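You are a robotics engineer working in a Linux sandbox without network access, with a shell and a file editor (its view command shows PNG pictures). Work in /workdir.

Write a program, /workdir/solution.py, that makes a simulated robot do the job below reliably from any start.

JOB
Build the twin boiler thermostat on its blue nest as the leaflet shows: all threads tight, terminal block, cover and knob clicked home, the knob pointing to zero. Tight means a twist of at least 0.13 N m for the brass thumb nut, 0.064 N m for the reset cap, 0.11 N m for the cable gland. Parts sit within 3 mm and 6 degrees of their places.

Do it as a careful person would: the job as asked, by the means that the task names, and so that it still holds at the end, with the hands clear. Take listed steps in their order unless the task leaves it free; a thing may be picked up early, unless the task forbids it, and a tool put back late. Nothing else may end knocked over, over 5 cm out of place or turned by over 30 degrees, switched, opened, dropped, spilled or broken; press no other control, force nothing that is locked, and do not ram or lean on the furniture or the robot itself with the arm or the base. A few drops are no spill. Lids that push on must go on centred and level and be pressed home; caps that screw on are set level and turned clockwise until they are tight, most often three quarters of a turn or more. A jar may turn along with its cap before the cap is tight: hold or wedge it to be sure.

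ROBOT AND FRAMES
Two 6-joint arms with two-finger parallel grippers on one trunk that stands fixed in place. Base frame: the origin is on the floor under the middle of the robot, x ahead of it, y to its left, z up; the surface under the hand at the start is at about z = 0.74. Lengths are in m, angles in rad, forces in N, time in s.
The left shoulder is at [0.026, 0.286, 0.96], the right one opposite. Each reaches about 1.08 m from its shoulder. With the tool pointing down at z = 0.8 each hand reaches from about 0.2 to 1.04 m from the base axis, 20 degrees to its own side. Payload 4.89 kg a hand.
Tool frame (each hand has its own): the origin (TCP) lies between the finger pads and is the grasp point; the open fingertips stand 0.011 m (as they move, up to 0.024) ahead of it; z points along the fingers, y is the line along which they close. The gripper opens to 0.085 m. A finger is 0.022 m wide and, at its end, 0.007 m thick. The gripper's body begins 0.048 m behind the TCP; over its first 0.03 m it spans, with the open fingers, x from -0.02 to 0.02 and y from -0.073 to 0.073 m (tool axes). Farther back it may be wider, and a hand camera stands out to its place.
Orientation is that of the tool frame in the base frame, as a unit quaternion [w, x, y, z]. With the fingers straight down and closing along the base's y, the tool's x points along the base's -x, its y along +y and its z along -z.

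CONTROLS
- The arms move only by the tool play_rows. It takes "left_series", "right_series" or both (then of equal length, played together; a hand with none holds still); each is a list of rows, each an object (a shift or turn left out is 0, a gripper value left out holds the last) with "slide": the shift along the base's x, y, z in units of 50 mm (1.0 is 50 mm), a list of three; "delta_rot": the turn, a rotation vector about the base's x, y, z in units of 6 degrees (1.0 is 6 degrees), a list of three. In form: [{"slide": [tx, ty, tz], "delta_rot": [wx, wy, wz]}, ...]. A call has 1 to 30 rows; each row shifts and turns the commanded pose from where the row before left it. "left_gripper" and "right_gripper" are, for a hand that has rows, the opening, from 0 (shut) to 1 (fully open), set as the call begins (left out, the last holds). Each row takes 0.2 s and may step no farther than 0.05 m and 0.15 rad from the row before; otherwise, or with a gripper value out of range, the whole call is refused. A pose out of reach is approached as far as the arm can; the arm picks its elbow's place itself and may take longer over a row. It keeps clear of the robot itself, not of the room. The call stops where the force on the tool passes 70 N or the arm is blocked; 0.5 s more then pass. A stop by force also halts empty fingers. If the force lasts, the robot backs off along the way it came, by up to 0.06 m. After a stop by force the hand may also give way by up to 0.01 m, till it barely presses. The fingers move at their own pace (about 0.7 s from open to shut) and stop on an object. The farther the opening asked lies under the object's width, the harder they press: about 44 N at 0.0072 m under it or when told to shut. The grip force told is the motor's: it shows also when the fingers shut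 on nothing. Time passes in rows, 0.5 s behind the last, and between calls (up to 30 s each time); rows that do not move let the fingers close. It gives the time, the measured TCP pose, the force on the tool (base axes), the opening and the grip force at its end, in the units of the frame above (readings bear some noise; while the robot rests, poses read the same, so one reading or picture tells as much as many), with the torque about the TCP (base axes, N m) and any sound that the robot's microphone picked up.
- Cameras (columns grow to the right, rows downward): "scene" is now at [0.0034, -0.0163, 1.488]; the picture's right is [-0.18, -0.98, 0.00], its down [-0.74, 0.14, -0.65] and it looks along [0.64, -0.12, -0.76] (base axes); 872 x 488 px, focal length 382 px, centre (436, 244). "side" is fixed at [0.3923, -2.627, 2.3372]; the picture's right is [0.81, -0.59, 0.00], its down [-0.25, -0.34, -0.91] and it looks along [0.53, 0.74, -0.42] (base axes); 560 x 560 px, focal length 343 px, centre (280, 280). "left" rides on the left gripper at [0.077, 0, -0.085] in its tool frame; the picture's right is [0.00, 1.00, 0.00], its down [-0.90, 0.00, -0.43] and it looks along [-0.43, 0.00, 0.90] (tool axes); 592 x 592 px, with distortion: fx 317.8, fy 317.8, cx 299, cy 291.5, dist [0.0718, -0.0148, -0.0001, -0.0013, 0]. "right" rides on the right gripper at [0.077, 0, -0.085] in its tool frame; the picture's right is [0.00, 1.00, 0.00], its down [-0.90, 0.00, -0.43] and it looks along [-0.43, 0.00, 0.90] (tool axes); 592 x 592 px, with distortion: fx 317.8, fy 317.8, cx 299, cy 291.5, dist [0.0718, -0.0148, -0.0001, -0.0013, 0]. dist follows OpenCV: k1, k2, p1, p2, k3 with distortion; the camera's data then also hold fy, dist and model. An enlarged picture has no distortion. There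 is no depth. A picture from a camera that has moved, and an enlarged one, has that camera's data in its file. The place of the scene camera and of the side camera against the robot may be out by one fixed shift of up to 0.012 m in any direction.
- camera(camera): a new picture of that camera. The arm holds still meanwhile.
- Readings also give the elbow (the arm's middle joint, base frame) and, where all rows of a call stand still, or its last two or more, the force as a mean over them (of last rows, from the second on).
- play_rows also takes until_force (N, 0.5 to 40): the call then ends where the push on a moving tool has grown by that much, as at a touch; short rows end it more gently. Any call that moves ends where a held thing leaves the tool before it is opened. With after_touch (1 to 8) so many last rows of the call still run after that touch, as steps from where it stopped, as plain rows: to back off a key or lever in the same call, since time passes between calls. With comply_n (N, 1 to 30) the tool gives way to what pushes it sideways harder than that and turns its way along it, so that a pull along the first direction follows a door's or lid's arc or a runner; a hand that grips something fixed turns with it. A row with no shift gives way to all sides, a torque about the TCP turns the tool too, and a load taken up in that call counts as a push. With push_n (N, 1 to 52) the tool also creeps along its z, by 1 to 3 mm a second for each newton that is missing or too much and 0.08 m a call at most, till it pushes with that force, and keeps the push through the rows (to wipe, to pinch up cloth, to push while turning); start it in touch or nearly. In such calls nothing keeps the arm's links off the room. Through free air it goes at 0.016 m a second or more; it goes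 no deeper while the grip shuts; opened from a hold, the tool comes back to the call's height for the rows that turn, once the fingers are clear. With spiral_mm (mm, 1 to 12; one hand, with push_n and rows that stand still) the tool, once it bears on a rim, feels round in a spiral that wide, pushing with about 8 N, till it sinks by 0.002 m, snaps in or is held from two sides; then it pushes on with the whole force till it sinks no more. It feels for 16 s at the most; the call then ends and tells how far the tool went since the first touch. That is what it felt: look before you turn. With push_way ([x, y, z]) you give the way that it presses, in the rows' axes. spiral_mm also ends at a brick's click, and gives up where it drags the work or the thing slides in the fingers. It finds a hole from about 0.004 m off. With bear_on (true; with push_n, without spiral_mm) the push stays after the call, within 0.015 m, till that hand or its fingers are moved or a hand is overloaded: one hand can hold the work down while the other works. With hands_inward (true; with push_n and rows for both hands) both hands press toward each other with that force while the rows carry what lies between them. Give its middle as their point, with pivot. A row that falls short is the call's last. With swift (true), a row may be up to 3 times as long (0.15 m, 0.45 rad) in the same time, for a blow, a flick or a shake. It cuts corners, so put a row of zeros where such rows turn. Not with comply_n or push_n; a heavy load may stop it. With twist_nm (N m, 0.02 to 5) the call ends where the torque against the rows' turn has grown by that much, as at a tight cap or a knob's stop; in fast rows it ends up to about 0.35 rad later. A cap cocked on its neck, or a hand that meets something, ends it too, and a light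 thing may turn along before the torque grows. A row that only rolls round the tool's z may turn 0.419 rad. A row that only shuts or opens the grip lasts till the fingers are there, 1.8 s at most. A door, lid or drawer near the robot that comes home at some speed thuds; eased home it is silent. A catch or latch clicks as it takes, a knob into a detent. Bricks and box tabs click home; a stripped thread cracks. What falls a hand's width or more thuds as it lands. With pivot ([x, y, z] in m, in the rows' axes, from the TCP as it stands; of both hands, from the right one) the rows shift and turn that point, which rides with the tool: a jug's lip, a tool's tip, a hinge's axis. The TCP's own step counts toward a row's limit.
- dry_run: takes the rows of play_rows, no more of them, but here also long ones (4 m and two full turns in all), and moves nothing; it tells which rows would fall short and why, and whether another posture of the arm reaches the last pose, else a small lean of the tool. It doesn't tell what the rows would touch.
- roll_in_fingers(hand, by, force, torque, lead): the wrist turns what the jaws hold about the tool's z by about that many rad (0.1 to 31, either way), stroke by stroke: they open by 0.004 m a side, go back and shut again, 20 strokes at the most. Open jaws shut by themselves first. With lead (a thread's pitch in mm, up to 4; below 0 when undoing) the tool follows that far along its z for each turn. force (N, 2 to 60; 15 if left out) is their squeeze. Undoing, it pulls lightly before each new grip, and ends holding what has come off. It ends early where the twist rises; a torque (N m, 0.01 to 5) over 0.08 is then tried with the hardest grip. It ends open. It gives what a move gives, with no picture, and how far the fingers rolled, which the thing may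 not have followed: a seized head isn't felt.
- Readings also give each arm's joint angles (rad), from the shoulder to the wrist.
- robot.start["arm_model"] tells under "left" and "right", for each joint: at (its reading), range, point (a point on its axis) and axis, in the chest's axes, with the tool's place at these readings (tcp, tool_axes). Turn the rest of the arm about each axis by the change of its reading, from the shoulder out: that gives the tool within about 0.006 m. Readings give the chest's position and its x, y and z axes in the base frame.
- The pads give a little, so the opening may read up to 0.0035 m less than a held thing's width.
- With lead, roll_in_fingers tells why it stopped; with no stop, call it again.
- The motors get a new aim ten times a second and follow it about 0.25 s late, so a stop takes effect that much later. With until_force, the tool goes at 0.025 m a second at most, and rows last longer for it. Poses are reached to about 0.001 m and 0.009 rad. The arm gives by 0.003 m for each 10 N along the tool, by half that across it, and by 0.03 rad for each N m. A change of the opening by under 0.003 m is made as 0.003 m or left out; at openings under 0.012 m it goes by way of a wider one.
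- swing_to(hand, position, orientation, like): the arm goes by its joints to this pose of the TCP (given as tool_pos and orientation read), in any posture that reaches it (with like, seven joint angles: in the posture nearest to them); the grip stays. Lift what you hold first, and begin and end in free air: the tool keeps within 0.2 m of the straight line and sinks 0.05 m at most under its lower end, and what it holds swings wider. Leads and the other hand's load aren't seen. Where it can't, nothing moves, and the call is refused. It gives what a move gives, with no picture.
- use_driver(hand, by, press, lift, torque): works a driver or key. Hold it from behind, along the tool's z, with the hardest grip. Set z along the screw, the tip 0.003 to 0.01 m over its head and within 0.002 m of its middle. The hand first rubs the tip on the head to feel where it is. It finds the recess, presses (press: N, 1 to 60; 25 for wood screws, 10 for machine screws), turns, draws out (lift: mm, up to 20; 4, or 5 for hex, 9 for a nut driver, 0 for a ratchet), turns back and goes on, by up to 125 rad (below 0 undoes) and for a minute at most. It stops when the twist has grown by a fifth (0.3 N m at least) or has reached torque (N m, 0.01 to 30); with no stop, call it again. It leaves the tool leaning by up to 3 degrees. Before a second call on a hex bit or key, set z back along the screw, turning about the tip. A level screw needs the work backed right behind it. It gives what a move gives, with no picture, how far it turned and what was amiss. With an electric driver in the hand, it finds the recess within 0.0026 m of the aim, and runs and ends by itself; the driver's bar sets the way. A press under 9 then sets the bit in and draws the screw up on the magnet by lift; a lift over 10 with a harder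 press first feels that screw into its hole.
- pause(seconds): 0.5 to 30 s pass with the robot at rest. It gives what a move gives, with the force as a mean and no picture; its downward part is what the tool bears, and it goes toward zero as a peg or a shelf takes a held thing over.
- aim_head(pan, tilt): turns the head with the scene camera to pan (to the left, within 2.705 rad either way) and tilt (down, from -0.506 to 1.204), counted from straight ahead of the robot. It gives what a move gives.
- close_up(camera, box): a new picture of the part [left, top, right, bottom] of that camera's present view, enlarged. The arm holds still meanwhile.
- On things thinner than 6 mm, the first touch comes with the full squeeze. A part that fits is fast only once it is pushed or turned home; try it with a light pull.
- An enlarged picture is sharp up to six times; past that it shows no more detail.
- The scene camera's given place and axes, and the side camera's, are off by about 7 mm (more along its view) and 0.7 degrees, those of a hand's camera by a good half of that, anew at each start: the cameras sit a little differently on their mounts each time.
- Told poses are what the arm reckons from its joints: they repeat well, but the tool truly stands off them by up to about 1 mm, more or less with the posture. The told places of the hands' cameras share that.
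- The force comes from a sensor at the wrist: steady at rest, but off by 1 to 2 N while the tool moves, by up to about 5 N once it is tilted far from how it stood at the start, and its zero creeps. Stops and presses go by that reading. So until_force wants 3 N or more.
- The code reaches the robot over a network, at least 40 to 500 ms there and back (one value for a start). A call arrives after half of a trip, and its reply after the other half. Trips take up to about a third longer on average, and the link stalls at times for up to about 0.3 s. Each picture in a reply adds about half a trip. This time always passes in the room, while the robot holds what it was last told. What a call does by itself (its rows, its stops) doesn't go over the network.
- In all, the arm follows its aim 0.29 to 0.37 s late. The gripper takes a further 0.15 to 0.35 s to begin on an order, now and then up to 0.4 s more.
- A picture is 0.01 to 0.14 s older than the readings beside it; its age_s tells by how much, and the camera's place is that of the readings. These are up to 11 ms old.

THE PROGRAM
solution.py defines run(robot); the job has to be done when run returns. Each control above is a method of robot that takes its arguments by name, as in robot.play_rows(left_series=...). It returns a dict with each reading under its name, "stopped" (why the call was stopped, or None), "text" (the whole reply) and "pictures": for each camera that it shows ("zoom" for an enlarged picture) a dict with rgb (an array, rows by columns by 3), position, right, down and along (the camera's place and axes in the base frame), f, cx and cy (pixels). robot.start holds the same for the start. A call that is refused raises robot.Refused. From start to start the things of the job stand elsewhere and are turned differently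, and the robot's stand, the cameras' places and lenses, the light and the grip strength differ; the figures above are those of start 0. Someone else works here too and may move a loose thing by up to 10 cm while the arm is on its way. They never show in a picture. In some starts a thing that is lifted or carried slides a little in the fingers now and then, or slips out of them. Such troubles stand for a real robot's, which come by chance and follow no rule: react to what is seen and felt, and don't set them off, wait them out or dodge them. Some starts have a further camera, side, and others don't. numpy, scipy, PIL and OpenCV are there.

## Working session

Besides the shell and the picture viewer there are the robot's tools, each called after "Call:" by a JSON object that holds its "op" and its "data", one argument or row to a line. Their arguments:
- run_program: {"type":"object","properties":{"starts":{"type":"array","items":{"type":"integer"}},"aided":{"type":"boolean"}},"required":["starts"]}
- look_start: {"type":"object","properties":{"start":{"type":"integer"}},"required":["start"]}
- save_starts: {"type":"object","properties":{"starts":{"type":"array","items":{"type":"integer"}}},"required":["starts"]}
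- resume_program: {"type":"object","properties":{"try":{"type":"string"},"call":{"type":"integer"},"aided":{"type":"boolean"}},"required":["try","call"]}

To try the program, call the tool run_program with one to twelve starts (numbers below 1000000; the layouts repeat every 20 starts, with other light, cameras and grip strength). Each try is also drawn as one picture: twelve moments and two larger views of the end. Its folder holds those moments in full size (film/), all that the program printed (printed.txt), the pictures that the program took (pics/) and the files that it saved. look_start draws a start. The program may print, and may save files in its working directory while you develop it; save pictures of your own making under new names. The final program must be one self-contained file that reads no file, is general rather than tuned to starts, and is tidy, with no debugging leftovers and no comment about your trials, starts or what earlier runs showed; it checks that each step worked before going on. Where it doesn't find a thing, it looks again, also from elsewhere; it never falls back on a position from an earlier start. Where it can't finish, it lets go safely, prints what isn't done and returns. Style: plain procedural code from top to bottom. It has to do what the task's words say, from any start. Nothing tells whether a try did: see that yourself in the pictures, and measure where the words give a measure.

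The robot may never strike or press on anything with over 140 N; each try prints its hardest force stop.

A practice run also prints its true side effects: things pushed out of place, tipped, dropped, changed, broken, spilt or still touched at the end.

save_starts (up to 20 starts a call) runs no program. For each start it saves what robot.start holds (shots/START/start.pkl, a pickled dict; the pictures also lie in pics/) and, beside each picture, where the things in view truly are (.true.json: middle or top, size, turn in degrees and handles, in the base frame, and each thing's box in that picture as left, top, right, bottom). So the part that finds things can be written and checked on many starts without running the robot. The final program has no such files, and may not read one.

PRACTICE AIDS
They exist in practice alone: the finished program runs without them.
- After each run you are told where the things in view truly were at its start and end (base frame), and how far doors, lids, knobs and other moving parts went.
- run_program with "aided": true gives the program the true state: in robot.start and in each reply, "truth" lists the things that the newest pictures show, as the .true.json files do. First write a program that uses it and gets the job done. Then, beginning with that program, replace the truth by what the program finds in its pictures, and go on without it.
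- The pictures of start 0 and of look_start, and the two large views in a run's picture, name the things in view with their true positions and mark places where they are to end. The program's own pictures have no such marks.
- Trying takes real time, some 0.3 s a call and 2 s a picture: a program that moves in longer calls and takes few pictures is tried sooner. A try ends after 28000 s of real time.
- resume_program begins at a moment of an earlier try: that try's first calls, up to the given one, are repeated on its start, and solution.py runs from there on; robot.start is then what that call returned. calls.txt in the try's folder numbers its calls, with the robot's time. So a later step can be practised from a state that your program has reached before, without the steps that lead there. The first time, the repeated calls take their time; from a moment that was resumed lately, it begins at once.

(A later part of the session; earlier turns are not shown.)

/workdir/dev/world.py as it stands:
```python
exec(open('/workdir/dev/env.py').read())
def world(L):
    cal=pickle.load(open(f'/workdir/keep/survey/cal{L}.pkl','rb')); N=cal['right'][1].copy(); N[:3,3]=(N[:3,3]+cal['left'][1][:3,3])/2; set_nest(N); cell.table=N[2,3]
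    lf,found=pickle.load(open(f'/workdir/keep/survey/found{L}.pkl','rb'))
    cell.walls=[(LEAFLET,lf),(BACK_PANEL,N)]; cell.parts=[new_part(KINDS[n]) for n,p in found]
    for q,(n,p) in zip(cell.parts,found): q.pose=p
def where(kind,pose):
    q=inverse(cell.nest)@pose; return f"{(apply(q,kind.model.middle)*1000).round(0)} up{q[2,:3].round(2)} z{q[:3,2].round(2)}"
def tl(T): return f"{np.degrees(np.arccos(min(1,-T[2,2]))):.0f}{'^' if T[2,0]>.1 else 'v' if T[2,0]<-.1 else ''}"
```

```bash
cd /workdir; cat src/70_handle.py src/80_job.py
```

```text
# ---------------------------------------------------------------- taking a part


def part_picture(hand, kind, pose, margin=6 * MM):
    return picture_of(hand, apply(pose, kind.model.corners), margin)


def picture_in_hand(part):
    """A picture of the held part, as taken in the frame of the tool."""
    view = part_picture(part.hand, part.kind, tool(part.hand) @ part.in_hand)
    return SimpleNamespace(**{**vars(view), 'told': CAMERA_MOUNT, 'blockers': [(view.blockers[0][0], np.eye(4))]})


def traced(part, view):
    """The held part's model with the edges that this picture shows on it in place of its own, or the model if they are few."""
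    model, local = part.kind.model, inverse(eye_pose(view)) @ part.in_hand
    eye, tensor = inverse(local)[:3, 3], gradients(view.rgb, 1.5)
    samples = np.concatenate([model.skin[dot(model.normals, eye - model.skin) > 0], model.points[facing_edges(model, eye)]])
    samples = apply(local, samples[unblocked(view, model, part.in_hand, samples, [])])
    if len(samples) < 20:
        return model
    strength = np.sqrt(tensor[..., 2])
    rows, columns = np.nonzero(strength > 10)
    slope = np.arctan2(tensor[rows, columns, 1], tensor[rows, columns, 0]) / 2
    uv, normals = np.column_stack([columns, rows]), np.column_stack([np.cos(slope), np.sin(slope)])
    beside = [strength[tuple(np.clip(np.round(uv + side * normals), 0, len(strength) - 1).astype(int).T[::-1])] for side in (-1, 1)]
    distance, nearest = cKDTree(pixels(view, samples)).query(uv)
    depth = samples[nearest, 2:]
    points = apply(inverse(local), np.column_stack([(uv - view.centre) / view.f, np.ones(len(uv))]) * depth)
    keep = np.flatnonzero((strength[rows, columns] >= np.maximum(*beside)) & (distance * depth[:, 0] / view.f < 0.7 * model.step)
                          & (np.abs(apply(part.in_hand, points)[:, 1]) < (part.width / 2 - 1) * MM))
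    keep = keep[::len(keep) // 600 + 1]
    if len(keep) < 60:
        return model
    return SimpleNamespace(**{
        **vars(model), 'points': points[keep], 'tangents': np.cross(UP, normals[keep] @ np.eye(2, 3)) @ local[:3, :3],
        'faces': np.tile(unit(eye - points[keep])[:, None], (1, 2, 1)), 'sharp': np.ones(len(keep), bool),
        'weights': np.full(len(keep), 0.5), 'radii': 0 * model.radii, 'templates': {}})


def holding(part):
    return -4 < finger_gap(part.hand) - part.width < 1.5


def look_in_hand(part):
    """Measure how far the held part has slid between the fingers since the last look; None if it isn't there."""
    if not holding(part):
        return None
    view, pads = picture_in_hand(part), at(z=fingertip(part.width) - 3)
    pitches = np.arange(-12, 13) * np.clip(1.5 * MM / part.kind.model.radius, 0.02, 0.06)
    poses = [pads @ frame(turn([0, pitch, 0])) @ inverse(pads) @ part.in_hand for pitch in pitches]
    shifts = np.array([(x, 0, z) for x in range(-12, 13) for z in range(-8, 15)]) * MM
    slid, slid_score = fit_pose(part.trace, ranked(part.trace, poses, [view], MM, shifts)[0], [view], 2 * MM,
                                [0.004, 0.0005, 0.004, 0.005, 0.1, 0.01])
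    pose, score = fit_pose(part.trace, part.in_hand, [view], 0.7 * MM, [0.001, 0.0005, 0.0005, 0.005, 0.02, 0.01])
    if slid_score > score + 0.04:
        pose, score = slid, slid_score
    if score < 0.33:
        return None
    slide = apart(part.kind, pose, part.in_hand)
    if slide > 0.6 * MM:
        part.in_hand = pose
        part.trace = traced(part, view)
    return slide


def clear_pose(hand, pose, way, gap, least=0.03):
    """The nearest pose along way at which the hand is above everything, or None if the arm doesn't get there."""
    poses = np.array([shifted(pose, way * k) for k in np.arange(least, 0.3, 0.005)])
    lifts = lift_needed(hand, poses, hand_points(hand, gap), skylines(obstacles(), 0.02), 0.02, cell.table + LOWEST_FLIGHT)
    good = np.flatnonzero((lifts == 0) & posture(hand, poses)[1])
    return poses[good[0]] if len(good) else None


def feel_to(hand, goal, force=6.0, step=0.005):
    """Go straight to goal unless something is met. Tells whether nothing was."""
    return move(hand, goal, step, until_force=force)


def withdraw(hand, way, distance, first=0.0):
    """Back a hand away, slowly at first unless a longer first step is given."""
    start = tool(hand)
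    steps = np.concatenate([[0.003, 0.008, 0.017], np.arange(0.03, distance, 0.02), [distance]])
    return play(hand, [shifted(start, way * k) for k in steps[(steps >= first) & (steps <= distance)]])


def close_in(part, plan, grip, views):
    """Bring the open fingers around a part, with a last look on the way, and close them. Tells whether they hold it."""
    hand, back, before = plan.hand, -plan.take[:3, 2], part.pose
    if not move(hand, shifted(before @ grip, back * 0.05), 0.025) or not feel_to(hand, shifted(before @ grip, back * 0.015)):
        return False
    last = part_picture(hand, part.kind, part.pose)
    if not relocate(part, [last], 1.4 * MM, 0.33) or not relocate(part, [*views, last], 1.4 * MM, 0.33):
        return False
    if not feel_to(hand, part.pose @ grip, step=0.004):
        return False
    set_gap(hand, 0)
    return holding(part)


def take(part, plan):
    """Look at a part, grip it as planned and lift it. Tells whether it is in the hand."""
    kind, hand, gap, back = part.kind, plan.hand, plan.width + 6, -plan.take[:3, 2]
    grip, planned, part.hand, part.width = inverse(part.pose) @ plan.take, part.pose, hand, plan.width
    entry = clear_pose(hand, plan.take, back, gap, 0.06)
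    if entry is None or not travel(hand, entry, gap):
        part.shunned.append((hand, plan.take))
        return False
    views = [part_picture(hand, kind, part.pose, 10 * MM)]
    flips = [*kind.flips[1:] * (not kind.round), *[UPSIDE_DOWN] * part.tumbled]
    if not relocate(part, views, 3 * MM, 0.35 if part.misses else 0.52, [flip for flip in flips if flip.any()]):
        lose(part)
        return False
    if apart(kind, planned, part.pose) > 3 * MM:
        return False
    if not close_in(part, plan, grip, views):
        set_gap(hand, gap)
        withdraw(hand, back, max((entry - tool(hand))[:3, 3] @ back, 0.02))
        part.shunned.append((hand, plan.take))
        lose(part)
        return False
    cell.held, part.in_hand = part, inverse(tool(hand)) @ part.pose
    part.base, part.shunned, part.misses, part.stuck, part.touched = None, [], 0, 0, cell.reading['t']
    view = picture_in_hand(part)
    part.in_hand, _ = refit(kind, part.in_hand, [view], 2.5 * MM, [0.0005, 0.002, 0.0002, 0.01, 0.01, 0.05])
    part.trace = traced(part, view)
    return withdraw(hand, plan.way, 0.07 if plan.way[2] > 0.99 else 0.12)


# ---------------------------------------------------------------- making a part fast

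ROLL_LIMIT = 2.85


def wrist_roll(hand):
    return posture(hand, tool(hand)[None])[0][0, 5]


def wrist_twist(hand):
    """The torque against a clockwise turn about the tool's z."""
    return -tool(hand)[:3, 2] @ cell.reading[hand + '_wrist_torque']


def spin(hand, by, rest=0, **options):
    """Roll the tool about its z, then let it rest for so many rows. Gives the turns that it made."""
    start, before, count = tool(hand), wrist_roll(hand), int(abs(by) / 0.41) + 1
    play(hand, [start @ at(yaw=by * min(k + 1, count) / count) for k in range(count + rest)], **options)
    return (wrist_roll(hand) - before) / (2 * np.pi)


def regrip(part, roll, place):
    """Open the fingers, roll them round the part and grip it again with the tool at place. Gives the twist while open."""
    hand = part.hand
    set_gap(hand, part.width + 5.5)
    spin(hand, roll - wrist_roll(hand))
    idle = wrist_twist(hand)
    play(hand, [frame(tool(hand)[:3, :3], place)] * 3, part.width - 8)
    return idle


def tighten(part, place, least):
    """Turn the part on in small steps until the twist is well over least, unless it turns freely. Gives the highest twist."""
    idle, highest = regrip(part, min(wrist_roll(part.hand), 1.0), place), 0.0
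    for step in range(26):
        spin(part.hand, 0.06, rest=2)
        highest = max(highest, wrist_twist(part.hand) - idle)
        if highest > least + 0.045 or step > 7 and highest < 0.05:
            break
    return highest


def screw_down(part):
    """Turn the held part down its thread, stroke by stroke, and tighten it. If that fails, take it off again and say so."""
    hand, (turns, pitch, least) = part.hand, THREADS[part.kind.name]
    start, turned = tool(hand)[:3, 3], 0.0
    for _ in range(2 * turns + 2):
        turned += spin(hand, ROLL_LIMIT - wrist_roll(hand), twist_nm=0.09)
        place = start - min(turned, turns) * pitch * MM * UP
        if cell.reading['stopped'] or turned > turns:
            highest = tighten(part, place - 1.5 * MM * UP * (part.kind.name == 'nut'), least)
            if highest > 0.6 * least and turned > 0.6 * turns:
                highest = highest if highest > 1.1 * least else tighten(part, place - 2.5 * MM * UP, least)
                cell.doubts += [f'a {part.kind.name} took a twist of only {highest:.3f} N m'] * int(highest < least)
                return True
            if highest > least:
                break
        regrip(part, -ROLL_LIMIT, place)
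        if not holding(part):
            return False
    order('roll_in_fingers', hand=hand, by=-min(2 * np.pi * (turned + 1), 31), force=40, lead=-pitch)
    set_gap(hand, 0)
    return False


def clicked():
    return any('snap' in sound or 'click' in sound for sound in cell.sounds)


def press_on(part, place):
    """Press on top of a part that is not held, with the fingers shut."""
    hand, top = part.hand, part.pose[2, 3] + (71.2 * MM if part.kind.name == 'cover' else part.kind.model.high[2])
    touch = frame(tool(hand)[:3, :3], (*place[:2], top + fingertip(0) * MM))
    if travel(hand, shifted(touch, 0.03 * UP), 0) and not feel_to(hand, shifted(touch, -0.004 * UP), step=0.004):
        play(hand, [tool(hand)] * 12, push_n=50)
    withdraw(hand, UP, 0.07, 0.03)


# ---------------------------------------------------------------- putting a part down


def base_picture(hand, part, wanted):
    """A picture of what lies around the place where a part is wanted."""
    reach = 0.8 * min(part.kind.model.radius + 0.04, 0.1)
    corners = reach * np.array(list(product((-1, 1), (-1, 1), (0,)))) @ cell.nest[:3, :3].T
    return picture_of(hand, apply(wanted, part.kind.model.middle) + corners, 0.01)


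def lookout(part, wanted, things):
    """A pose above the place where the held part is wanted from which the camera sees past the part."""
    points = points_near(things, wanted[:3, 3], part.kind.model.radius + 0.03)[::20]
    for side in (0, 0.05, -0.05, 0.09, -0.09, 0.13, -0.13, 0):
        pose = clear_pose(part.hand, wanted @ inverse(part.in_hand) @ frame(pos=(0, side, 0)), UP, part.width)
        if pose is not None:
            back = inverse(pose @ part.in_hand)
            if not len(points) or hidden(part.kind.model, apply(back, points), apply(back @ pose, CAMERA_MOUNT[:3, 3])).mean() < 0.3:
                break
    return pose


def hover_height(model, pose, things):
    """How far above this pose a part is still 5 mm from the things that it goes onto."""
    points = points_near(things, apply(pose, model.middle), model.radius + 0.1)
    for height in np.arange(0.1, 0.008, -0.001):
        if clearance(model, apply(inverse(shifted(pose, height * UP)), points), 6 * MM).min(initial=1) < 5 * MM:
            return height + MM
    return 0.008


def bring(part, plan):
    """Carry the held part to just above its place and line it up. Gives the pose that it is to have there, or None."""
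    hand, wanted, things = part.hand, plan.wanted, base_things(plan.target.base)
    pose = lookout(part, wanted, things)
    if pose is None or not travel(hand, pose):
        return None
    views, height = [], hover_height(part.kind.model, wanted, things)
    for closer in (True, False):
        slide = look_in_hand(part)
        if slide is None:
            return None
        if slide > 1.5 * MM and plan.target.seat and part.slides < 2:
            part.slides += 1
            return None
        if things:
            views.append(base_picture(hand, part, wanted))
            motion, _ = fit_group(things, frame(pos=plan.wanted[:3, 3]), views, 2.5 * MM, [0.002, 0.002, 0.0001, 0.0005, 0.0005, 0.01])
            wanted = motion @ plan.wanted
        goal = shifted(wanted @ inverse(part.in_hand), height * UP)
        if closer and not (travel(hand, shifted(goal, 0.015 * UP)) and feel_to(hand, goal)):
            return None
    return wanted if move(hand, goal) else None


def height_over(part, wanted):
    return (tool(part.hand)[2, 3] - (wanted @ inverse(part.in_hand))[2, 3]) / MM


def insert(part, wanted, plan):
    """Let the held part down into its place, feeling for the way in if it catches. Tells whether it went in."""
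    hand, name = part.hand, part.kind.name if plan.target.seat else None
    proud = THREADS[name][0] * THREADS[name][1] if name in THREADS else CLICKS.get(name, 0)
    feel_to(hand, shifted(wanted @ inverse(part.in_hand), -(0.007 + plan.target.drop) * UP), 8 if plan.target.base else 4, 0.0035)
    if not plan.target.base or not holding(part):
        return holding(part) and height_over(part, wanted) < 6
    if height_over(part, wanted) > proud + (1.3 if name in ('bezel', 'gland') else 2.2) or part.jams:
        play(hand, [tool(hand)] * 3, push_n=10, spiral_mm=4, push_way=[0, 0, -1])
    return holding(part) and height_over(part, wanted) < proud + 2.5


def let_go(part):
    """Open the fingers and draw them away from the part."""
    hand, pressing = part.hand, abs(cell.reading[part.hand + '_ft_force'][2]) > 6
    part.pose, cell.held = tool(hand) @ part.in_hand, None
    set_gap(hand, part.width + 6)
    withdraw(hand, -tool(hand)[:3, 2], 0.07, 0.03 if pressing else 0)


def stayed(part, wanted):
    """Look whether a part that was let go lies where it was wanted; if not, it counts as lost."""
    for again in (False, True):
        part.pose = wanted
        views = pictures_around(apply(wanted, part.kind.model.middle), max(part.kind.model.radius, 0.05)) if again \
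            else [part_picture(part.hand, part.kind, wanted, 10 * MM)]
        if relocate(part, views, 3 * MM, 0.33 if again else 0.45) and apart(part.kind, part.pose, wanted) < (3 + again) * MM:
            return True
    part.tumbled = True
    lose(part)
    return False


def put(part, plan):
    """Set the held part down as planned, make it fast if this is its seat, and look whether it stayed there."""
    hand, name = part.hand, part.kind.name if plan.target.seat else None
    for _ in range(2):
        wanted, cell.sounds = bring(part, plan), []
        if wanted is None:
            return False
        if insert(part, wanted, plan):
            break
        part.jams += 1
        withdraw(hand, UP, 0.03 + max(part.kind.model.high[2], 0.01))
    else:
        return False
    if name in THREADS and not screw_down(part):
        part.jams += 1
        withdraw(hand, UP, 0.05)
        return False
    if name in CLICKS:
        play(hand, [tool(hand)] * 10, push_n=35)
    let_go(part)
    part.base = plan.target.base
    if name in CLICKS and not clicked():
        press_on(part, apply(wanted, [-12 * MM * (name == 'cover'), 0, 0]))
    if not stayed(part, shifted(wanted, -plan.target.drop * UP)):
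        return False
    if name in CLICKS and not clicked():
        part.presses += 1
        if part.presses < 2:
            return False
        cell.doubts.append(f'the {name} was not heard to click')
    if plan.target.seat:
        part.pose, part.seated = plan.wanted, True
    return True


def set_aside(part):
    """Free the hand of a part that could not be put where it was wanted, or note that it has fallen."""
    hand = part.hand
    set_gap(hand, 0)
    plan = holding(part) and plan_for_held(part, obstacles())
    if plan:
        put(part, plan)
    if cell.held is None:
        return
    if finger_gap(hand) > 2:
        for spot in free_spots(obstacles()):
            goal = frame(tool(hand)[:3, :3], spot)
            above = clear_pose(hand, goal, UP, part.width)
            if above is not None and travel(hand, above):
                feel_to(hand, goal, 5)
                break
    let_go(part)
    part.tumbled = True
    lose(part)


# ---------------------------------------------------------------- the job


def move_away(part, place):
    """A move that takes a part into a holder, or else onto the bench away from place; or None."""
    things = obstacles(part)
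    stops = [stop for stop in resting_stops(part.kind, things) if np.linalg.norm((stop.pose[:3, 3] - place)[:2]) > 0.14]
    for goals in ([stop for stop in stops if stop.base], [stop for stop in stops if not stop.base]):
        plan = plan_move(part, goals, things) if goals else None
        if plan:
            return plan
    return None


def next_move(parts, seat):
    """The part to move next, and how: first what lies on the nest, then one of these parts, else what hems them in."""
    for other in loose_parts():
        plan = not any(other is part for part in parts[:1]) and on_nest(other) and move_away(other, cell.nest[:3, 3])
        if plan:
            return other, plan
    for part in parts:
        plan = plan_move(part, [stop_at(seat, 'nest', True)], obstacles(part))
        if plan:
            return part, plan
    points = apply(parts[0].pose, parts[0].kind.model.cloud[::5])
    others = [other for other in loose_parts() if other is not parts[0]]
    gaps = [clearance(other.kind.model, apply(inverse(other.pose), points), 0.07).min() for other in others]
    for i in np.argsort(gaps)[:np.sum(np.array(gaps) < 0.07)]:
        plan = move_away(others[i], points.mean(axis=0))
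        if plan:
            return others[i], plan
    return None, None


def build_in(kind, seat):
    """Do one step of the leaflet. Tells whether a part of this kind now sits in that seat."""
    wanted, searches = [part for part in cell.parts if part.kind is kind and not part.seated], 0
    for _ in range(20):
        for part in cell.parts:
            if part.pose is None and part.near is not None:
                look_for(part)
        parts = sorted([part for part in wanted if part.pose is not None], key=lambda part: (part.base is None, -part.touched))
        part, plan = next_move(parts, seat) if parts else (None, None)
        if plan is None:
            searches += 1
            if searches > 3:
                return False
            if parts:
                parts[0].stuck += 1
                lose(parts[0])
            look_for((parts or wanted)[0])
        elif take(part, plan) and put(part, plan) and part.seated:
            return True
        if cell.held is not None:
            set_aside(cell.held)
    return False


def run(robot):
    cell.robot, cell.reading, done = robot, dict(robot.start), 0
    try:
        if not survey_bench():
            print('The nest was not found.')
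        while cell.parts and done < len(STEPS) and build_in(KINDS[STEPS[done][0]], cell.nest @ ON_NEST @ STEPS[done][1]):
            done += 1
    except robot.Refused as refusal:
        print('The robot refused a call:', refusal)
        if cell.held is not None:
            set_aside(cell.held)
    travel(cell.working, park_pose(cell.working))
    if done < len(STEPS):
        print('Not done:', ', '.join(name for name, _ in STEPS[done:]))
    for doubt in cell.doubts:
        print('Not sure to be done:', doubt)
    if done == len(STEPS) and not cell.doubts:
        print('The thermostat is built.')
```

```bash
cd /workdir; cat dev/harness.py dev/mock.py dev/mockall.sh dev/build.sh dev/env.py dev/vw.py dev/surv.py
```

```text
# ================================================================ DEV HARNESS
import os, sys, pickle, time, glob
sys.path.insert(0,'/workdir/dev')
np.set_printoptions(precision=2,suppress=True,linewidth=170)
_src=open('/workdir/dev/env.py').read(); exec(_src[_src.index('def overlay'):_src.index('def rectify')])
H=SimpleNamespace(cmd={},n=0,t=0,log=open('log.txt','w'),pic=0,start=int(os.getcwd().split('start')[-1].split('_')[0]),t0=time.time(),last=None)
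os.makedirs('ov',exist_ok=True); os.makedirs('vw',exist_ok=True)
_print=print
def print(*a,**k):
    _print(*a,**k); _print(*a,file=H.log,flush=True)
def log(*a): _print(*a,file=H.log,flush=True)
_order=order
def order(name,**a):
    hh=a.get('hand') or a.get('camera') or ('left' if 'left_series' in a else 'right')
    raw=lambda:frame(Rotation.from_quat(np.roll(cell.reading[hh+'_orientation'],-1)).as_matrix(),cell.reading[hh+'_tool_pos'])
    if hh in SIDE and hh not in H.cmd: H.cmd[hh]=raw()
    r=_order(name,**a); err=''
    if hh in SIDE:
        for row in a.get(hh+'_series',[]): H.cmd[hh]=frame(turn(np.radians(6*np.array(row.get('delta_rot',[0,0,0.]))))@H.cmd[hh][:3,:3],H.cmd[hh][:3,3]+.05*np.array(row.get('slide',[0,0,0.])))
        err=f"e{(raw()-H.cmd[hh])[:3,3]*1000}{np.degrees(rotvec(raw()[:3,:3]@H.cmd[hh][:3,:3].T))}"
        if r['stopped'] or 'push_n' in a or name=='roll_in_fingers' or np.linalg.norm((raw()-H.cmd[hh])[:3,3])>.005: H.cmd[hh]=raw(); err+='!'
        if name=='close_up': log('      pic',err)
    H.n+=1; H.t=r.get('t',H.t); H.last=r
    if name!='close_up':
        h=a.get('hand') or ('left' if 'left_series' in a else 'right')
        rest={k:(len(v) if k.endswith('series') else round(v,3) if isinstance(v,float) else v) for k,v in a.items()}
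        extra={k:v for k,v in r.items() if not k.startswith(('left','right','chest','head','pictures','text','truth')) and k!='t' and v}
        p=apply(inverse(cell.nest),tool(h)[:3,3])*1000 if cell.nest is not None else 0
        log(f"    #{H.n} {H.t:.1f} {name} {rest} -> {p} F{np.array(r[h+'_ft_force']).round(1)} Tz{r[h+'_wrist_torque'][2]:.3f} gap{finger_gap(h):.1f} g{r[h+'_gripper_force']:.0f} {err}",{k:str(v)[:90] for k,v in extra.items()} or '')
        if name!='play_rows' or 'push_n' in a or 'twist_nm' in a or 'ound' in r['text'] or ('!' in err and not r['stopped']): log('       |',' / '.join(l for l in r['text'].split('\n') if not l.startswith(('left_','right_','chest','head','t:','truth')))[:700])
    return r
MODELS={id(k.model):n for n,k in KINDS.items()}; MODELS.update({id(m):n for n,(m,_) in FIXTURES.items()})
def delta(new,old,model):
    d=(apply(new,model.middle)-apply(old,model.middle))*1000; return f"d{d} r{np.degrees(rotvec(new[:3,:3]@old[:3,:3].T))}"
def snap(tag,view,items,others=()):
    im=overlay(view,items,None,420,others,k=1,rad=9); cv2.putText(im,f'{H.n} {tag}',(3,14),0,.5,(0,255,255),1,cv2.LINE_AA)
    H.pic+=1; cv2.imwrite(f'ov/{H.n:04d}_{H.pic:04d}_{tag.split()[0]}.jpg',im,[cv2.IMWRITE_JPEG_QUALITY,85])
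def dump(tag,**kw):
    def enc(x):
        if isinstance(x,SimpleNamespace) and hasattr(x,'rgb'):
            return dict(view=1,png=cv2.imencode('.jpg',x.rgb[...,::-1],[cv2.IMWRITE_JPEG_QUALITY,97,cv2.IMWRITE_JPEG_SAMPLING_FACTOR,cv2.IMWRITE_JPEG_SAMPLING_FACTOR_444])[1],f=x.f,centre=x.centre,told=x.told,camera=x.camera,blockers=enc(x.blockers),tool=getattr(x,'tool',None),gap=finger_gap(x.camera) if x.camera in SIDE else 0)
        if isinstance(x,SimpleNamespace) and hasattr(x,'slabs'): return ('model',MODELS.get(id(x),'leaflet' if x is LEAFLET else 'panel' if x is BACK_PANEL else 'room' if x is LEAFLET_ROOM else 'gripper'))
        if isinstance(x,(list,tuple)): return [enc(y) for y in x]
        return x
    pickle.dump(dict({k:enc(v) for k,v in kw.items()},mount=dict(MOUNT_ERROR),cream=dict(CREAM),nest=cell.nest),open(f'vw/{H.n:04d}_{H.pic:04d}_{tag}.pkl','wb'))
def where(kind,pose):
    q=inverse(cell.nest)@pose; return f"{(apply(q,kind.model.middle)*1000).round(0)} up{q[2,:3].round(2)}"
def stamp(): return f"[{H.n} t{H.t:.0f} r{time.time()-H.t0:.0f}]"
def wrap():
    def deco(g):
        name=g.__name__[2:]; f=globals()[name]
        def w(*a,**k): return g(f,*a,**k)
        globals()[name]=w
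    return deco
def caller(k=3): return sys._getframe(k).f_code.co_name
def parts_state(): return [{**{k:v for k,v in vars(p).items() if k!='trace'},'kind':p.kind.name} for p in cell.parts]
H.quiet=False
@wrap()
def w_refit(f,kind,pose,views,reach,spread,others=()):
    new,s=f(kind,pose,views,reach,spread,others); ride=views[-1].told is CAMERA_MOUNT
    log(f"      fit {kind.name}{' in hand' if ride else ''} v{len(views)} {delta(new,pose,kind.model)} s{s:.2f}"+(f" at {apply(new,kind.model.middle)*1000}" if ride else ''))
    if not H.quiet:
        snap(f"{kind.name}{' hand' if ride else ''} {s:.2f}",views[-1],[(kind.model,new)],others); dump(kind.name,views=views,pose=pose,new=new,others=others,ride=ride)
    return new,s
@wrap()
def w_fit_group(f,things,pivot,views,reach,spread,others=()):
    m,s=f(things,pivot,views,reach,spread,others)
    if caller()!='fit_pose':
        log(f"      group v{len(views)} d{(apply(m,pivot[:3,3])-pivot[:3,3])*1000} r{np.degrees(rotvec(m[:3,:3]))} s{s:.2f}")
        snap(f'group {s:.2f}',views[-1],[(a,m@b) for a,b in things]); dump('group',views=views,things=things,pivot=pivot,motion=m)
    elif caller(4)=='look_in_hand': H.scores.append(s)
    return m,s
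@wrap()
def w_picture_in_hand(f,part):
    H.view=f(part); return H.view
@wrap()
def w_look_in_hand(f,part):
    H.scores=[]; old,trace=part.in_hand,part.trace; H.view=None; s=f(part)
    msg=f"      in hand {part.kind.name} slide {s if s is None else round(s*1000,2)} scores {np.array(H.scores)} {delta(part.in_hand,old,part.kind.model)} n{len(trace.points)}{'' if trace is not part.kind.model else ' MODEL'} gap{finger_gap(part.hand):.1f}"
    (print if s is None or s>.6*MM else log)(msg)
    if H.view is not None: snap(f'trace {part.kind.name} {s}',H.view,[(trace,part.in_hand)]); dump('trace',views=[H.view],kind=part.kind.name,old=old,new=part.in_hand,width=part.width)
    return s
@wrap()
def w_plan_move(f,part,goals,things):
    t=time.time(); m=f(part,goals,things)
    tl=lambda T:f"{np.degrees(np.arccos(min(1,-T[2,2]))):.0f}"
    if m is None: print(' ',stamp(),'NO PLAN',part.kind.name,where(part.kind,part.pose),f'{time.time()-t:.0f}s'); dump('noplan',parts=parts_state(),leaflet=cell.walls[0][1],index=[p is part for p in cell.parts].index(True))
    else: print(f"  {stamp()} {part.kind.name} {where(part.kind,part.pose)} {m.hand} w{m.width:.0f} z{apply(inverse(part.pose)@m.take,[0,0,fingertip(m.width)*MM])[2]*1000:.1f} {tl(m.take)}>{tl(m.leave)} way{m.way[2]:.1f} to {'SEAT' if m.target.seat else m.target.base or where(part.kind,m.target.pose)} {time.time()-t:.0f}s")
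    return m
@wrap()
def w_take(f,part,plan):
    r=f(part,plan)
    if not r: print('   ',stamp(),'TAKE FAILED',part.kind.name,'lost' if part.pose is None else 'held' if cell.held else 'replan')
    return r
@wrap()
def w_put(f,part,plan):
    r=f(part,plan)
    if not r: print('   ',stamp(),'PUT FAILED',part.kind.name,'lost' if part.pose is None else 'held' if cell.held else 'down')
    return r
@wrap()
def w_height_over(f,part,wanted):
    h=f(part,wanted); H.heights.append(round(h,2)); return h
@wrap()
def w_insert(f,part,wanted,plan):
    H.heights=[]; n=H.n; r=f(part,wanted,plan); off=(tool(part.hand)@part.in_hand-wanted)[:2,3]*1000
    (log if r and H.n-n<2 and not plan.target.seat else print)(f"      insert {part.kind.name} {r} h{list(dict.fromkeys(map(float,H.heights)))} off{off} calls{H.n-n}"); return r
@wrap()
def w_tighten(f,part,place,least):
    n=H.n; r=f(part,place,least); print(f"      tighten {part.kind.name} {r:.3f} calls{H.n-n}"); return r
@wrap()
def w_spin(f,hand,by,rest=0,**k):
    r=f(hand,by,rest,**k)
    if 'twist_nm' in k: H.turned=getattr(H,'turned',0)+r
    return r
@wrap()
def w_screw_down(f,part):
    H.turned=0; r=f(part); print(f"      screw {part.kind.name} {r} turned {H.turned:.2f}"); return r
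@wrap()
def w_stayed(f,part,wanted):
    r=f(part,wanted); (log if r else print)(f"      stayed {part.kind.name} {r}",delta(part.pose,wanted,part.kind.model) if r else '',[s for s in cell.sounds if s]); return r
@wrap()
def w_search(f,kind,views,low,high,known,anyhow=False):
    t=time.time(); r=f(kind,views,low,high,known,anyhow)
    (log if r and not H.surveyed and r.edges>.5 else print)(f"      search {kind.name}{' anyhow' if anyhow else ''} {time.time()-t:.0f}s",f"e{r.edges:.2f} c{r.colours:.2f} {where(kind,r.pose)}" if r else None)
    if r:
        m=kind.model; v=max(views_of(m,r.pose,views),key=lambda v:len(sampled_skin(v,m,r.pose,known)[0])/len(m.skin)+share_in_view(v,m,r.pose))
        H.pic+=1; cv2.imwrite(f'ov/{H.n:04d}_{H.pic:04d}_search.jpg',overlay(v,[(m,r.pose)],1.3,420,known,rad=9),[cv2.IMWRITE_JPEG_QUALITY,85])
    return r
H.surveyed=False
@wrap()
def w_take_stock(f,views,low,high,wanted=None):
    dump('stock',views=views,low=low,high=high,parts=parts_state(),leaflet=cell.walls[0][1],wanted=wanted and wanted.kind.name,offset=dict(cell.offset))
    before=[p.pose for p in cell.parts]; H.quiet=True; f(views,low,high,wanted); H.quiet=False
    for p,b in zip(cell.parts,before):
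        if b is not None and (p.pose is None or apart(p.kind,p.pose,b)>2*MM): print('      stock:',p.kind.name,'was',where(p.kind,b),'now',p.pose is not None and where(p.kind,p.pose))
@wrap()
def w_look_for(f,part):
    print('   ',stamp(),'LOOK FOR',part.kind.name,part.near if part.near is None else (apply(inverse(cell.nest),part.near)*1000).round(),'tumbled'*part.tumbled); f(part)
    print('   ',stamp(),'->',part.pose is not None and where(part.kind,part.pose))
@wrap()
def w_set_aside(f,part):
    print('   ',stamp(),'SET ASIDE',part.kind.name,f'gap{finger_gap(part.hand):.1f}'); f(part)
@wrap()
def w_press_on(f,part,place):
    print('   ',stamp(),'PRESS ON',part.kind.name); f(part,place)
@wrap()
def w_calibrate(f,hand,views):
    r=f(hand,views); print('calibrate',hand,len(views),f'{r[1]:.2f}',MOUNT_ERROR[hand][:3,3]*1000,np.degrees(rotvec(MOUNT_ERROR[hand][:3,:3]))); return r
@wrap()
def w_next_move(f,parts,seat):
    checkpoint()
    if H.t>H.limit or os.path.exists('/workdir/STOP'): raise SystemExit('time guard')
    return f(parts,seat)
H.limit=2600
def checkpoint():
    st={k:v for k,v in vars(cell).items() if k not in('robot','parts','walls','fixtures','reading')}
    st['parts']=parts_state(); st['leaflet']=cell.walls[0][1]
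    os.makedirs('/workdir/keep/ck',exist_ok=True); pickle.dump((st,dict(MOUNT_ERROR),dict(CREAM),H.n),open(f'/workdir/keep/ck/{H.start}_{H.t:.2f}.pkl','wb'))
    log(f'CHECKPOINT call {H.n} t {H.t:.2f}')
def restore(robot):
    H.t=robot.start['t']
    if H.t==0: return False
    f=min(glob.glob(f'/workdir/keep/ck/{H.start}_*.pkl'),key=lambda f:abs(float(f.split('_')[-1][:-4])-H.t)); print('restore',f,H.t)
    st,m,c,H.n=pickle.load(open(f,'rb')); MOUNT_ERROR.update(m); CREAM.update(c); lf=st.pop('leaflet'); parts=st.pop('parts'); vars(cell).update(st); set_nest(cell.nest)
    cell.walls=[(LEAFLET,lf),(BACK_PANEL,cell.nest)]; cell.parts=[SimpleNamespace(**{**vars(new_part(None)),**p,'kind':KINDS[p['kind']]}) for p in parts]
    return True
def rss():
    import resource; return resource.getrusage(resource.RUSAGE_SELF).ru_maxrss//1024
@wrap()
def w_survey_bench(f):
    r=restore(cell.robot) or f(); H.skip=sum(p.seated for p in cell.parts); H.surveyed=True
    print(stamp(),'surveyed',r,'missing',[p.kind.name for p in cell.parts if p.pose is None],'rss',rss(),'nest',cell.nest[:3,3],np.degrees(rotvec(cell.nest[:3,:3]))[2].round(1)); return r
@wrap()
def w_build_in(f,kind,seat):
    if H.skip: H.skip-=1; return True
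    for _ in range(2):
        try: return f(kind,seat)
        except Exception:
            import traceback; print('EXCEPTION',traceback.format_exc())
            if cell.held is not None: set_aside(cell.held)
    return False
@wrap()
def w_run(f,robot):
    try: f(robot)
    except SystemExit as e: print('ABORT',e)
    print(stamp(),'end rss',rss())
"""logic smoke test: kinematic fake robot, vision stubbed, random failures"""
exec(open('/workdir/dev/env.py').read())
import random,collections
L=int(sys.argv[1]); P=float(sys.argv[2]); random.seed(int(sys.argv[3]) if len(sys.argv)>3 else 0)
bad=lambda k=1:random.random()<P*k
class R:
    class Refused(Exception): pass
    def __init__(s):
        s.start=pickle.load(open(f'/workdir/shots/{L}/start.pkl','rb')); s.t=0; s.n=0; s.turned=0
        s.T={h:frame(Rotation.from_quat(np.roll(s.start[h+'_orientation'],-1)).as_matrix(),s.start[h+'_tool_pos']) for h in SIDE}; s.gap={h:.085 for h in SIDE}
    def rep(s,stopped=None,tq=0,**k):
        s.n+=1; r=dict(stopped=stopped,t=s.t,pictures={},**k)
        for h in SIDE: r.update({h+'_tool_pos':s.T[h][:3,3].tolist(),h+'_orientation':np.roll(Rotation.from_matrix(s.T[h][:3,:3]).as_quat(),1).tolist(),h+'_finger_gap':s.gap[h],h+'_ft_force':[0,0,0],h+'_wrist_torque':[0,0,tq]})
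        return r
    def play_rows(s,**a):
        h='left' if 'left_series' in a else 'right'; rows=a[h+'_series']; assert 1<=len(rows)<=30; st=None; s.t+=.7+.2*len(rows); json.dumps(a)
        if h+'_gripper' in a:
            g=a[h+'_gripper']*.085; p=cell.held or s.part
            s.gap[h]=g if p is None or g>p.width*MM else 0 if s.gap[h]==0 or bad(.3) and not cell.held else p.width*MM
        for r in rows:
            d=np.array(r['slide'])*.05; w=np.radians(6*np.array(r['delta_rot'])); roll=np.linalg.norm(np.cross(w,s.T[h][:3,2]))<1e-3 and np.linalg.norm(d)<1e-6
            assert np.linalg.norm(d)<=.05 and np.linalg.norm(w)<=(.419 if roll else .15),(d,w)
            s.T[h]=frame(turn(w)@s.T[h][:3,:3],s.T[h][:3,3]+d)
            if 'twist_nm' in a:
                s.turned+=np.linalg.norm(w)
                if s.turned>THREADS[cell.held.kind.name][0]*6.28 or bad(.02): st='twist'; break
        if cell.held is None: s.turned=0
        if 'until_force' in a and sys._getframe(5).f_code.co_name in('insert','press_on'):
            s.T[h][2,3]+=.007+(.008 if bad(2) else 0); st='force'
        elif 'until_force' in a and bad(.2): st='force'
        if cell.held and 'until_force' not in a and len(rows)>4 and 'twist_nm' not in a and bad(.1): s.gap[h]=0; st='left the tool'; print('   DROP')
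        if 'spiral_mm' in a and bad(5): s.T[h][2,3]-=.008
        return s.rep(st,.2 if cell.held and s.gap[h]<(cell.held.width+1)*MM and (s.turned>THREADS.get(cell.held.kind.name,(99,))[0]*6.28 or bad(.1)) else 0,**({'heard':'snap'} if 'push_n' in a and not bad(4) else {}))
    def roll_in_fingers(s,**a): json.dumps(a); assert abs(a['by'])<=31; print('   undo',a); s.turned=0; return s.rep()
    def close_up(s,camera,box):
        s.t+=.3; E=s.T[camera]@CAMERA_MOUNT; json.dumps(box); assert min(box)>=0 and max(box)<=592
        r=s.rep(); r['pictures']={'zoom':dict(rgb=np.zeros((8,8,3),np.uint8),position=E[:3,3],right=E[:3,0],down=E[:3,1],along=E[:3,2],f=600,cx=4,cy=4)}; return r
robot=R(); robot.part=None
cal=pickle.load(open(f'/workdir/keep/survey/cal{L}.pkl','rb')); lf,found=pickle.load(open(f'/workdir/keep/survey/found{L}.pkl','rb'))
calibrate=lambda h,v:(print('cal',h,len(v)) or cal[h][1],.7); balance=lambda h,v:0; find_leaflet=lambda v:lf
fit_pose_real=fit_pose
def refit(kind,pose,views,*a): return pose,(.2 if bad(.5) else .8)
colour_score=lambda *a:1; traced=lambda p,v:None; views_of=lambda *a:[]
def look_in_hand(p): return None if not holding(p) or bad(.3) else .003 if bad() else 0
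_fg=fit_group
def fit_group(things,*a): return _fg(things,*a) if not cell.parts else (np.eye(4),.8)
def search(kind,views,low,high,known,anyhow=False):
    assert len(views)>=2,len(views)
    for n,p in found:
        if n==kind.name and overlap(kind.model,p,known)<.003 and not any(np.allclose(p[:2,3],q[:2,3],atol=.003) for m,q in known if m is kind.model):
            return SimpleNamespace(pose=p,edges=.7,score=1) if not bad() else None
_take=take
def take(part,plan):
    robot.part=part; r=_take(part,plan); print(f'[{robot.n} t{robot.t:.0f} r{time.time()-t0:.0f}]',part.kind.name,plan.hand,'->',plan.target.base,'ok' if r else 'TAKE FAILED',flush=True); return r
for _n in('set_aside','look_for','press_on','move_away','pictures_around','bench_pictures'):
    def _w(f,n):
        def g(*a): r=f(*a); print('   ',n,a[0].kind.name if a and hasattr(a[0],'kind') else '',len(r) if isinstance(r,list) else ''); return r
        return g
    globals()[_n]=_w(globals()[_n],_n)
_cp=clear_pose
def clear_pose(hand,pose,way,gap,least=.03):
    r=_cp(hand,pose,way,gap,least)
    if r is None and sys._getframe(1).f_code.co_name=='take':
        poses=np.array([shifted(pose,way*k) for k in np.arange(least,0.3,0.02)]); q,able,_=posture(hand,poses)
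        print('    noentry way',way.round(2),'lifts',(1000*lift_needed(hand,poses,hand_points(hand,gap),skylines(obstacles(),0.02),0.02,cell.table+LOWEST_FLIGHT)).round(),'able',able*1,q[0].round(2),q[-1].round(2))
    return r
_rt=route
def route(*a):
    r=_rt(*a)
    if r is None: print('    noroute',a[0],posture(a[0],np.array(a[1:3]))[0].round(2).tolist())
    return r
_nm=next_move
def next_move(parts,seat):
    r=_nm(parts,seat)
    if r[1] is None or r[0].kind is not parts[0].kind:
        f=f'/tmp/noplan{L}_{robot.n}.pkl'; print('    dump',f)
        pickle.dump(dict(parts=[{**{k:v for k,v in vars(p).items() if k!='trace'},'kind':p.kind.name} for p in cell.parts],leaflet=cell.walls[0][1],index=[p is parts[0] for p in cell.parts].index(True),nest=cell.nest),open(f,'wb'))
    return r
t0=time.time(); run(robot)
#!/bin/bash
# mockall.sh P seed layouts...
cd /workdir; export OMP_NUM_THREADS=1 OPENBLAS_NUM_THREADS=1; P=$1; S=$2; shift; shift
printf '%s\n' "$@" | xargs -P2 -I{} sh -c "timeout 500 python3 dev/mock.py {} $P $S > /tmp/mk{}.txt 2>&1"
for L in "$@"; do echo "== $L: $(grep -c ' ok' /tmp/mk$L.txt) $(grep -v ' ok' /tmp/mk$L.txt | grep -v -e '^cal' -e bench_pic -e pictures_around| tr -s ' ' | tr '\n' ';' | cut -c1-600) || $(grep 'None ok' /tmp/mk$L.txt | awk '{print $4}' | tr '\n' ' ') $(grep ' ok' /tmp/mk$L.txt | tail -1)"; done
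#!/bin/bash
# build.sh [main file] [extra python line]
cd /workdir; cat src/*.py > solution.py
if [ -n "$1" ]; then cat dev/harness.py dev/$1.py >> solution.py; echo "$2" >> solution.py; fi
python3 -m py_compile solution.py
"""dev: exec the source files into one namespace"""
import glob,sys,pickle,time,os,json
sys.path.insert(0,'/workdir/dev')
for _f in sorted(glob.glob('/workdir/src/*.py')): exec(compile(open(_f).read(),_f,'exec'))
np.set_printoptions(precision=3,suppress=True,linewidth=170)
from sheet import sheet
def overlay(view,items,crop=None,size=None,others=(),k=2,col=(255,0,255),rad=12):
    im=cv2.resize(view.rgb[...,::-1],None,fx=k,fy=k,interpolation=cv2.INTER_CUBIC); U=[np.zeros((0,2))]
    for model,pose in items:
        local=inverse(eye_pose(view))@pose
        ch=facing_edges(model,inverse(local)[:3,3]); ch=ch[unblocked(view,model,pose,model.points[ch],[o for o in items if o[1] is not pose]+list(others))]
        U.append((pixels(view,apply(local,model.points[ch]))+.5)*k-.5)
    U=np.concatenate(U)
    lo=np.zeros(2,int); hi=np.array(im.shape[1::-1])
    if crop and len(U):
        c=(U.min(0)+U.max(0))/2; r=min((U.max(0)-U.min(0)).max()/2*float(crop)*1.1+8,hi.min()/2); lo=np.clip(c-r,0,hi-2*r).astype(int); hi=lo+int(2*r)
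    im=im[lo[1]:hi[1],lo[0]:hi[0]]; s=(size or 592)/im.shape[1]; im=cv2.resize(im,None,fx=s,fy=s,interpolation=cv2.INTER_AREA if s<1 else cv2.INTER_CUBIC)
    for u in (U-lo+.5)*s-.5: cv2.circle(im,tuple((u*16).round().astype(int).tolist()),rad,col,-1,cv2.LINE_AA,4)
    return im
def rectify(view,pose,xr,yr,k,z=0):
    X,Y=np.meshgrid(np.arange(xr[0],xr[1],1/k),np.arange(yr[1],yr[0],-1/k)); P=np.stack([X,Y,X*0+z],-1)*MM
    return lookup(view.rgb,pixels(view,apply(inverse(eye_pose(view))@pose,P)))[...,::-1].copy()
def load_survey(s):
    d=pickle.load(open(f'/workdir/keep/survey/{s}.pkl','rb'))
    for i,v in enumerate(d['views']):
        v.rgb=cv2.imdecode(v.png,1)[...,::-1].copy(); v.i=i; v.whole=None
        if v.camera in SIDE: v.blockers=[(gripper_shape(round(v.gap),6),v.tool)]
    return d
def survey(L):
    d=load_survey(L); cal=pickle.load(open(f'/workdir/keep/survey/cal{L}.pkl','rb'))
    for h in cal: MOUNT_ERROR[h]=cal[h][0]
    N=cal['right'][1].copy(); N[:3,3]=(N[:3,3]+cal['left'][1][:3,3])/2; set_nest(N); cell.table=N[2,3]
    d['vs']=[v for v in d['views'] if v.tag in('survey','near')]
    for v in d['views']:
        if v.camera in SIDE: v.told=shifted(v.told,N[:3,3]-cal[v.camera][1][:3,3]); v.blockers=[(m,shifted(p,N[:3,3]-cal[v.camera][1][:3,3])) for m,p in v.blockers]
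    d['truth']=json.load(open(f'/workdir/shots/{L}/pics/000_scene.true.json'))['things']
    return d
LAYOUTS=(0,1,2,3,4,5,6,7,8,9,12,16)
exec(open('/workdir/dev/env.py').read())
def model_of(n): return KINDS[n].model if n in KINDS else FIXTURES[n][0] if n in FIXTURES else {'leaflet':LEAFLET,'panel':BACK_PANEL,'room':LEAFLET_ROOM}[n]
def loadvw(f):
    d=pickle.load(open(f,'rb')); MOUNT_ERROR.update(d['mount']); CREAM.update(d['cream']); set_nest(d['nest']); cell.table=d['nest'][2,3]
    def dec(x,gap=0):
        if isinstance(x,dict) and x.get('view'):
            v=SimpleNamespace(**x); v.rgb=cv2.imdecode(x['png'],1)[...,::-1].copy(); v.cache={}; v.whole=None; v.blockers=dec(x['blockers'],x['gap'])
            if np.allclose(v.told,CAMERA_MOUNT): v.told=CAMERA_MOUNT
            return v
        if isinstance(x,tuple) and x[0]=='model': return gripper_shape(round(gap),6) if x[1]=='gripper' else model_of(x[1])
        if isinstance(x,list): return [dec(y,gap) for y in x]
        return x
    out=SimpleNamespace(**{k:dec(v) for k,v in d.items()}); out.name=f.split('_')[-1][:-4]; out.n=int(os.path.basename(f)[:4]); out.f=f
    return out
def files(run,name='*'): return sorted(glob.glob(f'/workdir/runs/{run}*/vw/*_{name}.pkl'))
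def build_in(kind,seat):
    pickle.dump(dict(parts=parts_state(),leaflet=cell.walls[0][1],nest=cell.nest),open(f'/workdir/keep/survey/state{H.start%20}.pkl','wb'))
    for p in cell.parts: log(p.kind.name,p.pose is not None and where(p.kind,p.pose))
    if H.start==30:
        travel('right',park_pose('right'))
        for goal in ((0.297,-0.616,0.77),(0.28,-0.6,0.77),(0.33,-0.42,0.77),(0.25,-0.25,0.8)):
            for yaw in (0,1.5,-1.5):
                G=frame(turn(UP*yaw)@DOWN,goal); T=tool('right')
                rows=[{'slide':((G-T)[:3,3]/.05).tolist(),'delta_rot':(np.degrees(rotvec(G[:3,:3]@T[:3,:3].T))/6).tolist()}]
                print(goal,yaw,posture('right',G[None])[0][0].round(2),cell.robot.dry_run(right_series=rows)['text'][:300])
    return False
```

```bash
cd /workdir; cat /tmp/t5.py; ls /tmp/*.py; ls runs; ls runs/013_start30 runs/013_start30/vw; ls keep/survey; cat runs/013_start30/log.txt | tail -30
```

```text
exec(open('/workdir/dev/world.py').read())
import resource
rss=lambda:resource.getrusage(0).ru_maxrss//1024
print('base',rss()); L=int(sys.argv[1]); d=survey(L); world(L); vs=d['vs']; old=[(p.kind.name,p.pose) for p in cell.parts]
for v in d['views']: v.png=None
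print('views',rss()); t=time.time(); [calibrate(h,[v for v in vs if v.camera==h]) for h in SIDE]; print('cal',rss(),time.time()-t)
for h in SIDE: balance(h,[v for v in vs if v.camera==h])
t=time.time(); lf=find_leaflet(vs+d['views'][:1]); print('leaflet',rss(),time.time()-t,(lf-cell.walls[0][1])[:3,3])
cell.parts=[new_part(kind) for kind in KINDS.values() for name, _ in STEPS if name == kind.name]
t=time.time(); take_stock(vs,*WHOLE_BENCH); print(len(vs),'views',time.time()-t,'s rss',rss(),flush=True)
print([(p.kind.name,None if p.pose is None else round(float(min(apart(p.kind,p.pose,q) for n,q in old if n==p.kind.name))*1000,1)) for p in cell.parts])
for p in cell.parts[10:14]:
    q=p.pose; p.pose=None; t=time.time(); f=search(p.kind,vs,*WHOLE_BENCH,obstacles(),True); p.pose=q
    print(p.kind.name,f and (round(apart(p.kind,f.pose,q)*1000,1),round(f.edges,2)),round(time.time()-t),'s rss',rss(),flush=True)
/tmp/a.py
/tmp/cal.py
/tmp/e1.py
/tmp/e2.py
/tmp/nest.py
/tmp/t.py
/tmp/t2.py
/tmp/t3.py
/tmp/t4.py
/tmp/t5.py
/tmp/t6.py
/tmp/tr.py
002_start0
003_start0
004_start0
005_start0
006_start12
006_start16
007_start20
007_start21
007_start22
007_start23
007_start24
007_start25
007_start26
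007_start27
007_start28
007_start29
008_start20
008_start23
009_start23
010_start20
010_start25
011_start20
012_start20
012_start25
013_start30
013_start31
013_start33
013_start34
013_start35
013_start37
013_start38
013_start39
runs/013_start30:
log.txt
ov
printed.txt
solution.py
vw

runs/013_start30/vw:
0051_0000_stock.pkl
0.pkl
1.pkl
12.pkl
16.pkl
2.pkl
3.pkl
4.pkl
5.pkl
6.pkl
7.pkl
8.pkl
9.pkl
cal0.pkl
cal1.pkl
cal12.pkl
cal16.pkl
cal2.pkl
cal3.pkl
cal4.pkl
cal5.pkl
cal6.pkl
cal7.pkl
cal8.pkl
cal9.pkl
found0.pkl
found1.pkl
found12.pkl
found16.pkl
found2.pkl
found3.pkl
found4.pkl
found5.pkl
found6.pkl
found7.pkl
found8.pkl
found9.pkl
    #37 63.0 play_rows {'right_series': 30, 'right_gripper': 1.0} -> [ 114.43 -230.34  221.99] F[ 1.  -1.6  0.5] Tz0.130 gap85.1 g0 e[-0.38  1.   -0.25][ 0.07 -0.1  -0.02] 
    #38 66.9 play_rows {'right_series': 16, 'right_gripper': 1.0} -> [  -0.47 -243.62  211.49] F[ 1.  -1.6  0.3] Tz0.160 gap85.1 g0 e[0.11 1.28 0.  ][-0.08  0.1   0.04] 
      pic e[0.11 1.28 0.  ][-0.08  0.1   0.04]
      pic e[0.11 1.28 0.  ][-0.08  0.1   0.04]
    #41 69.0 play_rows {'right_series': 4, 'right_gripper': 1.0} -> [   0.77 -148.27  146.72] F[ 1.3 -1.6  0.7] Tz0.170 gap85.1 g0 e[-0.14  0.51 -0.46][-0.13  0.16 -0.05] 
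      pic e[-0.14  0.51 -0.46][-0.13  0.16 -0.05]
    #43 76.3 play_rows {'right_series': 30, 'right_gripper': 1.0} -> [252.13  -8.44 201.2 ] F[0.1 0.2 0. ] Tz0.010 gap85.1 g0 e[-0.27  0.66 -0.15][ 0.07 -0.3  -0.1 ] 
    #44 78.4 play_rows {'right_series': 7, 'right_gripper': 1.0} -> [302.14  20.26 211.7 ] F[ 0.2  0.1 -0.1] Tz0.020 gap85.1 g0 e[ 0.11  1.54 -0.57][-0.15  0.23 -0.01] 
      pic e[ 0.11  1.54 -0.57][-0.15  0.23 -0.01]
      pic e[ 0.11  1.54 -0.57][-0.15  0.23 -0.01]
    #47 80.9 play_rows {'right_series': 7, 'right_gripper': 1.0} -> [554.08  19.75 211.51] F[ 0.3  0.1 -0.4] Tz0.030 gap85.1 g0 e[-0.13  0.61 -0.87][ 0.14  0.07 -0.18] 
      pic e[-0.13  0.61 -0.87][ 0.14  0.07 -0.18]
      pic e[-0.13  0.61 -0.87][ 0.14  0.07 -0.18]
    #50 84.8 play_rows {'right_series': 10, 'right_gripper': 1.0} -> [148.02  -0.03 148.32] F[ 0.2 -0.5 -0.1] Tz0.030 gap85.1 g0 e[-0.16  0.6   0.27][-0.13 -0.25  0.02] 
      pic e[-0.16  0.6   0.27][-0.13 -0.25  0.02]
calibrate left 13 0.55 [ 3.29  4.12 -0.8 ] [-0.24  0.33  0.39]
calibrate right 15 0.59 [ 1.05  2.84 -2.21] [ 0.03  0.05 -0.24]
      search terminal 5s e0.75 c0.65 [334. -54.   8.] up[-0.01 -0.    1.  ]
      search cap 5s e0.80 c0.96 [ 377. -168.    8.] up[-0.01 -0.02  1.  ]
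      search blade 9s e0.48 c0.83 [-189.  -25.    4.] up[-0. -0.  1.]
      search blade 5s e0.45 c0.80 [-461.  -78.    4.] up[0.01 0.01 1.  ]
      search pin 6s e0.61 c0.93 [-189.   53.   10.] up[0. 0. 1.]
      search pin 5s e0.62 c0.88 [-468.  -92.   10.] up[-0.    0.02  1.  ]
      search spring 6s e0.48 c0.90 [ -1. 163.   7.] up[-0.07  0.    1.  ]
      search spring 7s e0.49 c0.81 [29. 63.  7.] up[-0.02  0.01  1.  ]
      search nut 6s e0.60 c0.92 [ 273. -173.    5.] up[-0.05 -0.01  1.  ]
      search nut 5s e0.58 c0.79 [251. -81.   5.] up[-0.04 -0.01  1.  ]
      search chassis 544s e0.44 c0.90 [-283.  -49.   35.] up[0.01 0.06 1.  ]
      search bridge 25s e0.47 c0.74 [-87.  96.  23.] up[-0.06 -0.01  1.  ]
      search cover 19s e0.52 c0.80 [300. 144.  29.] up[-0.01  1.    0.  ]
```

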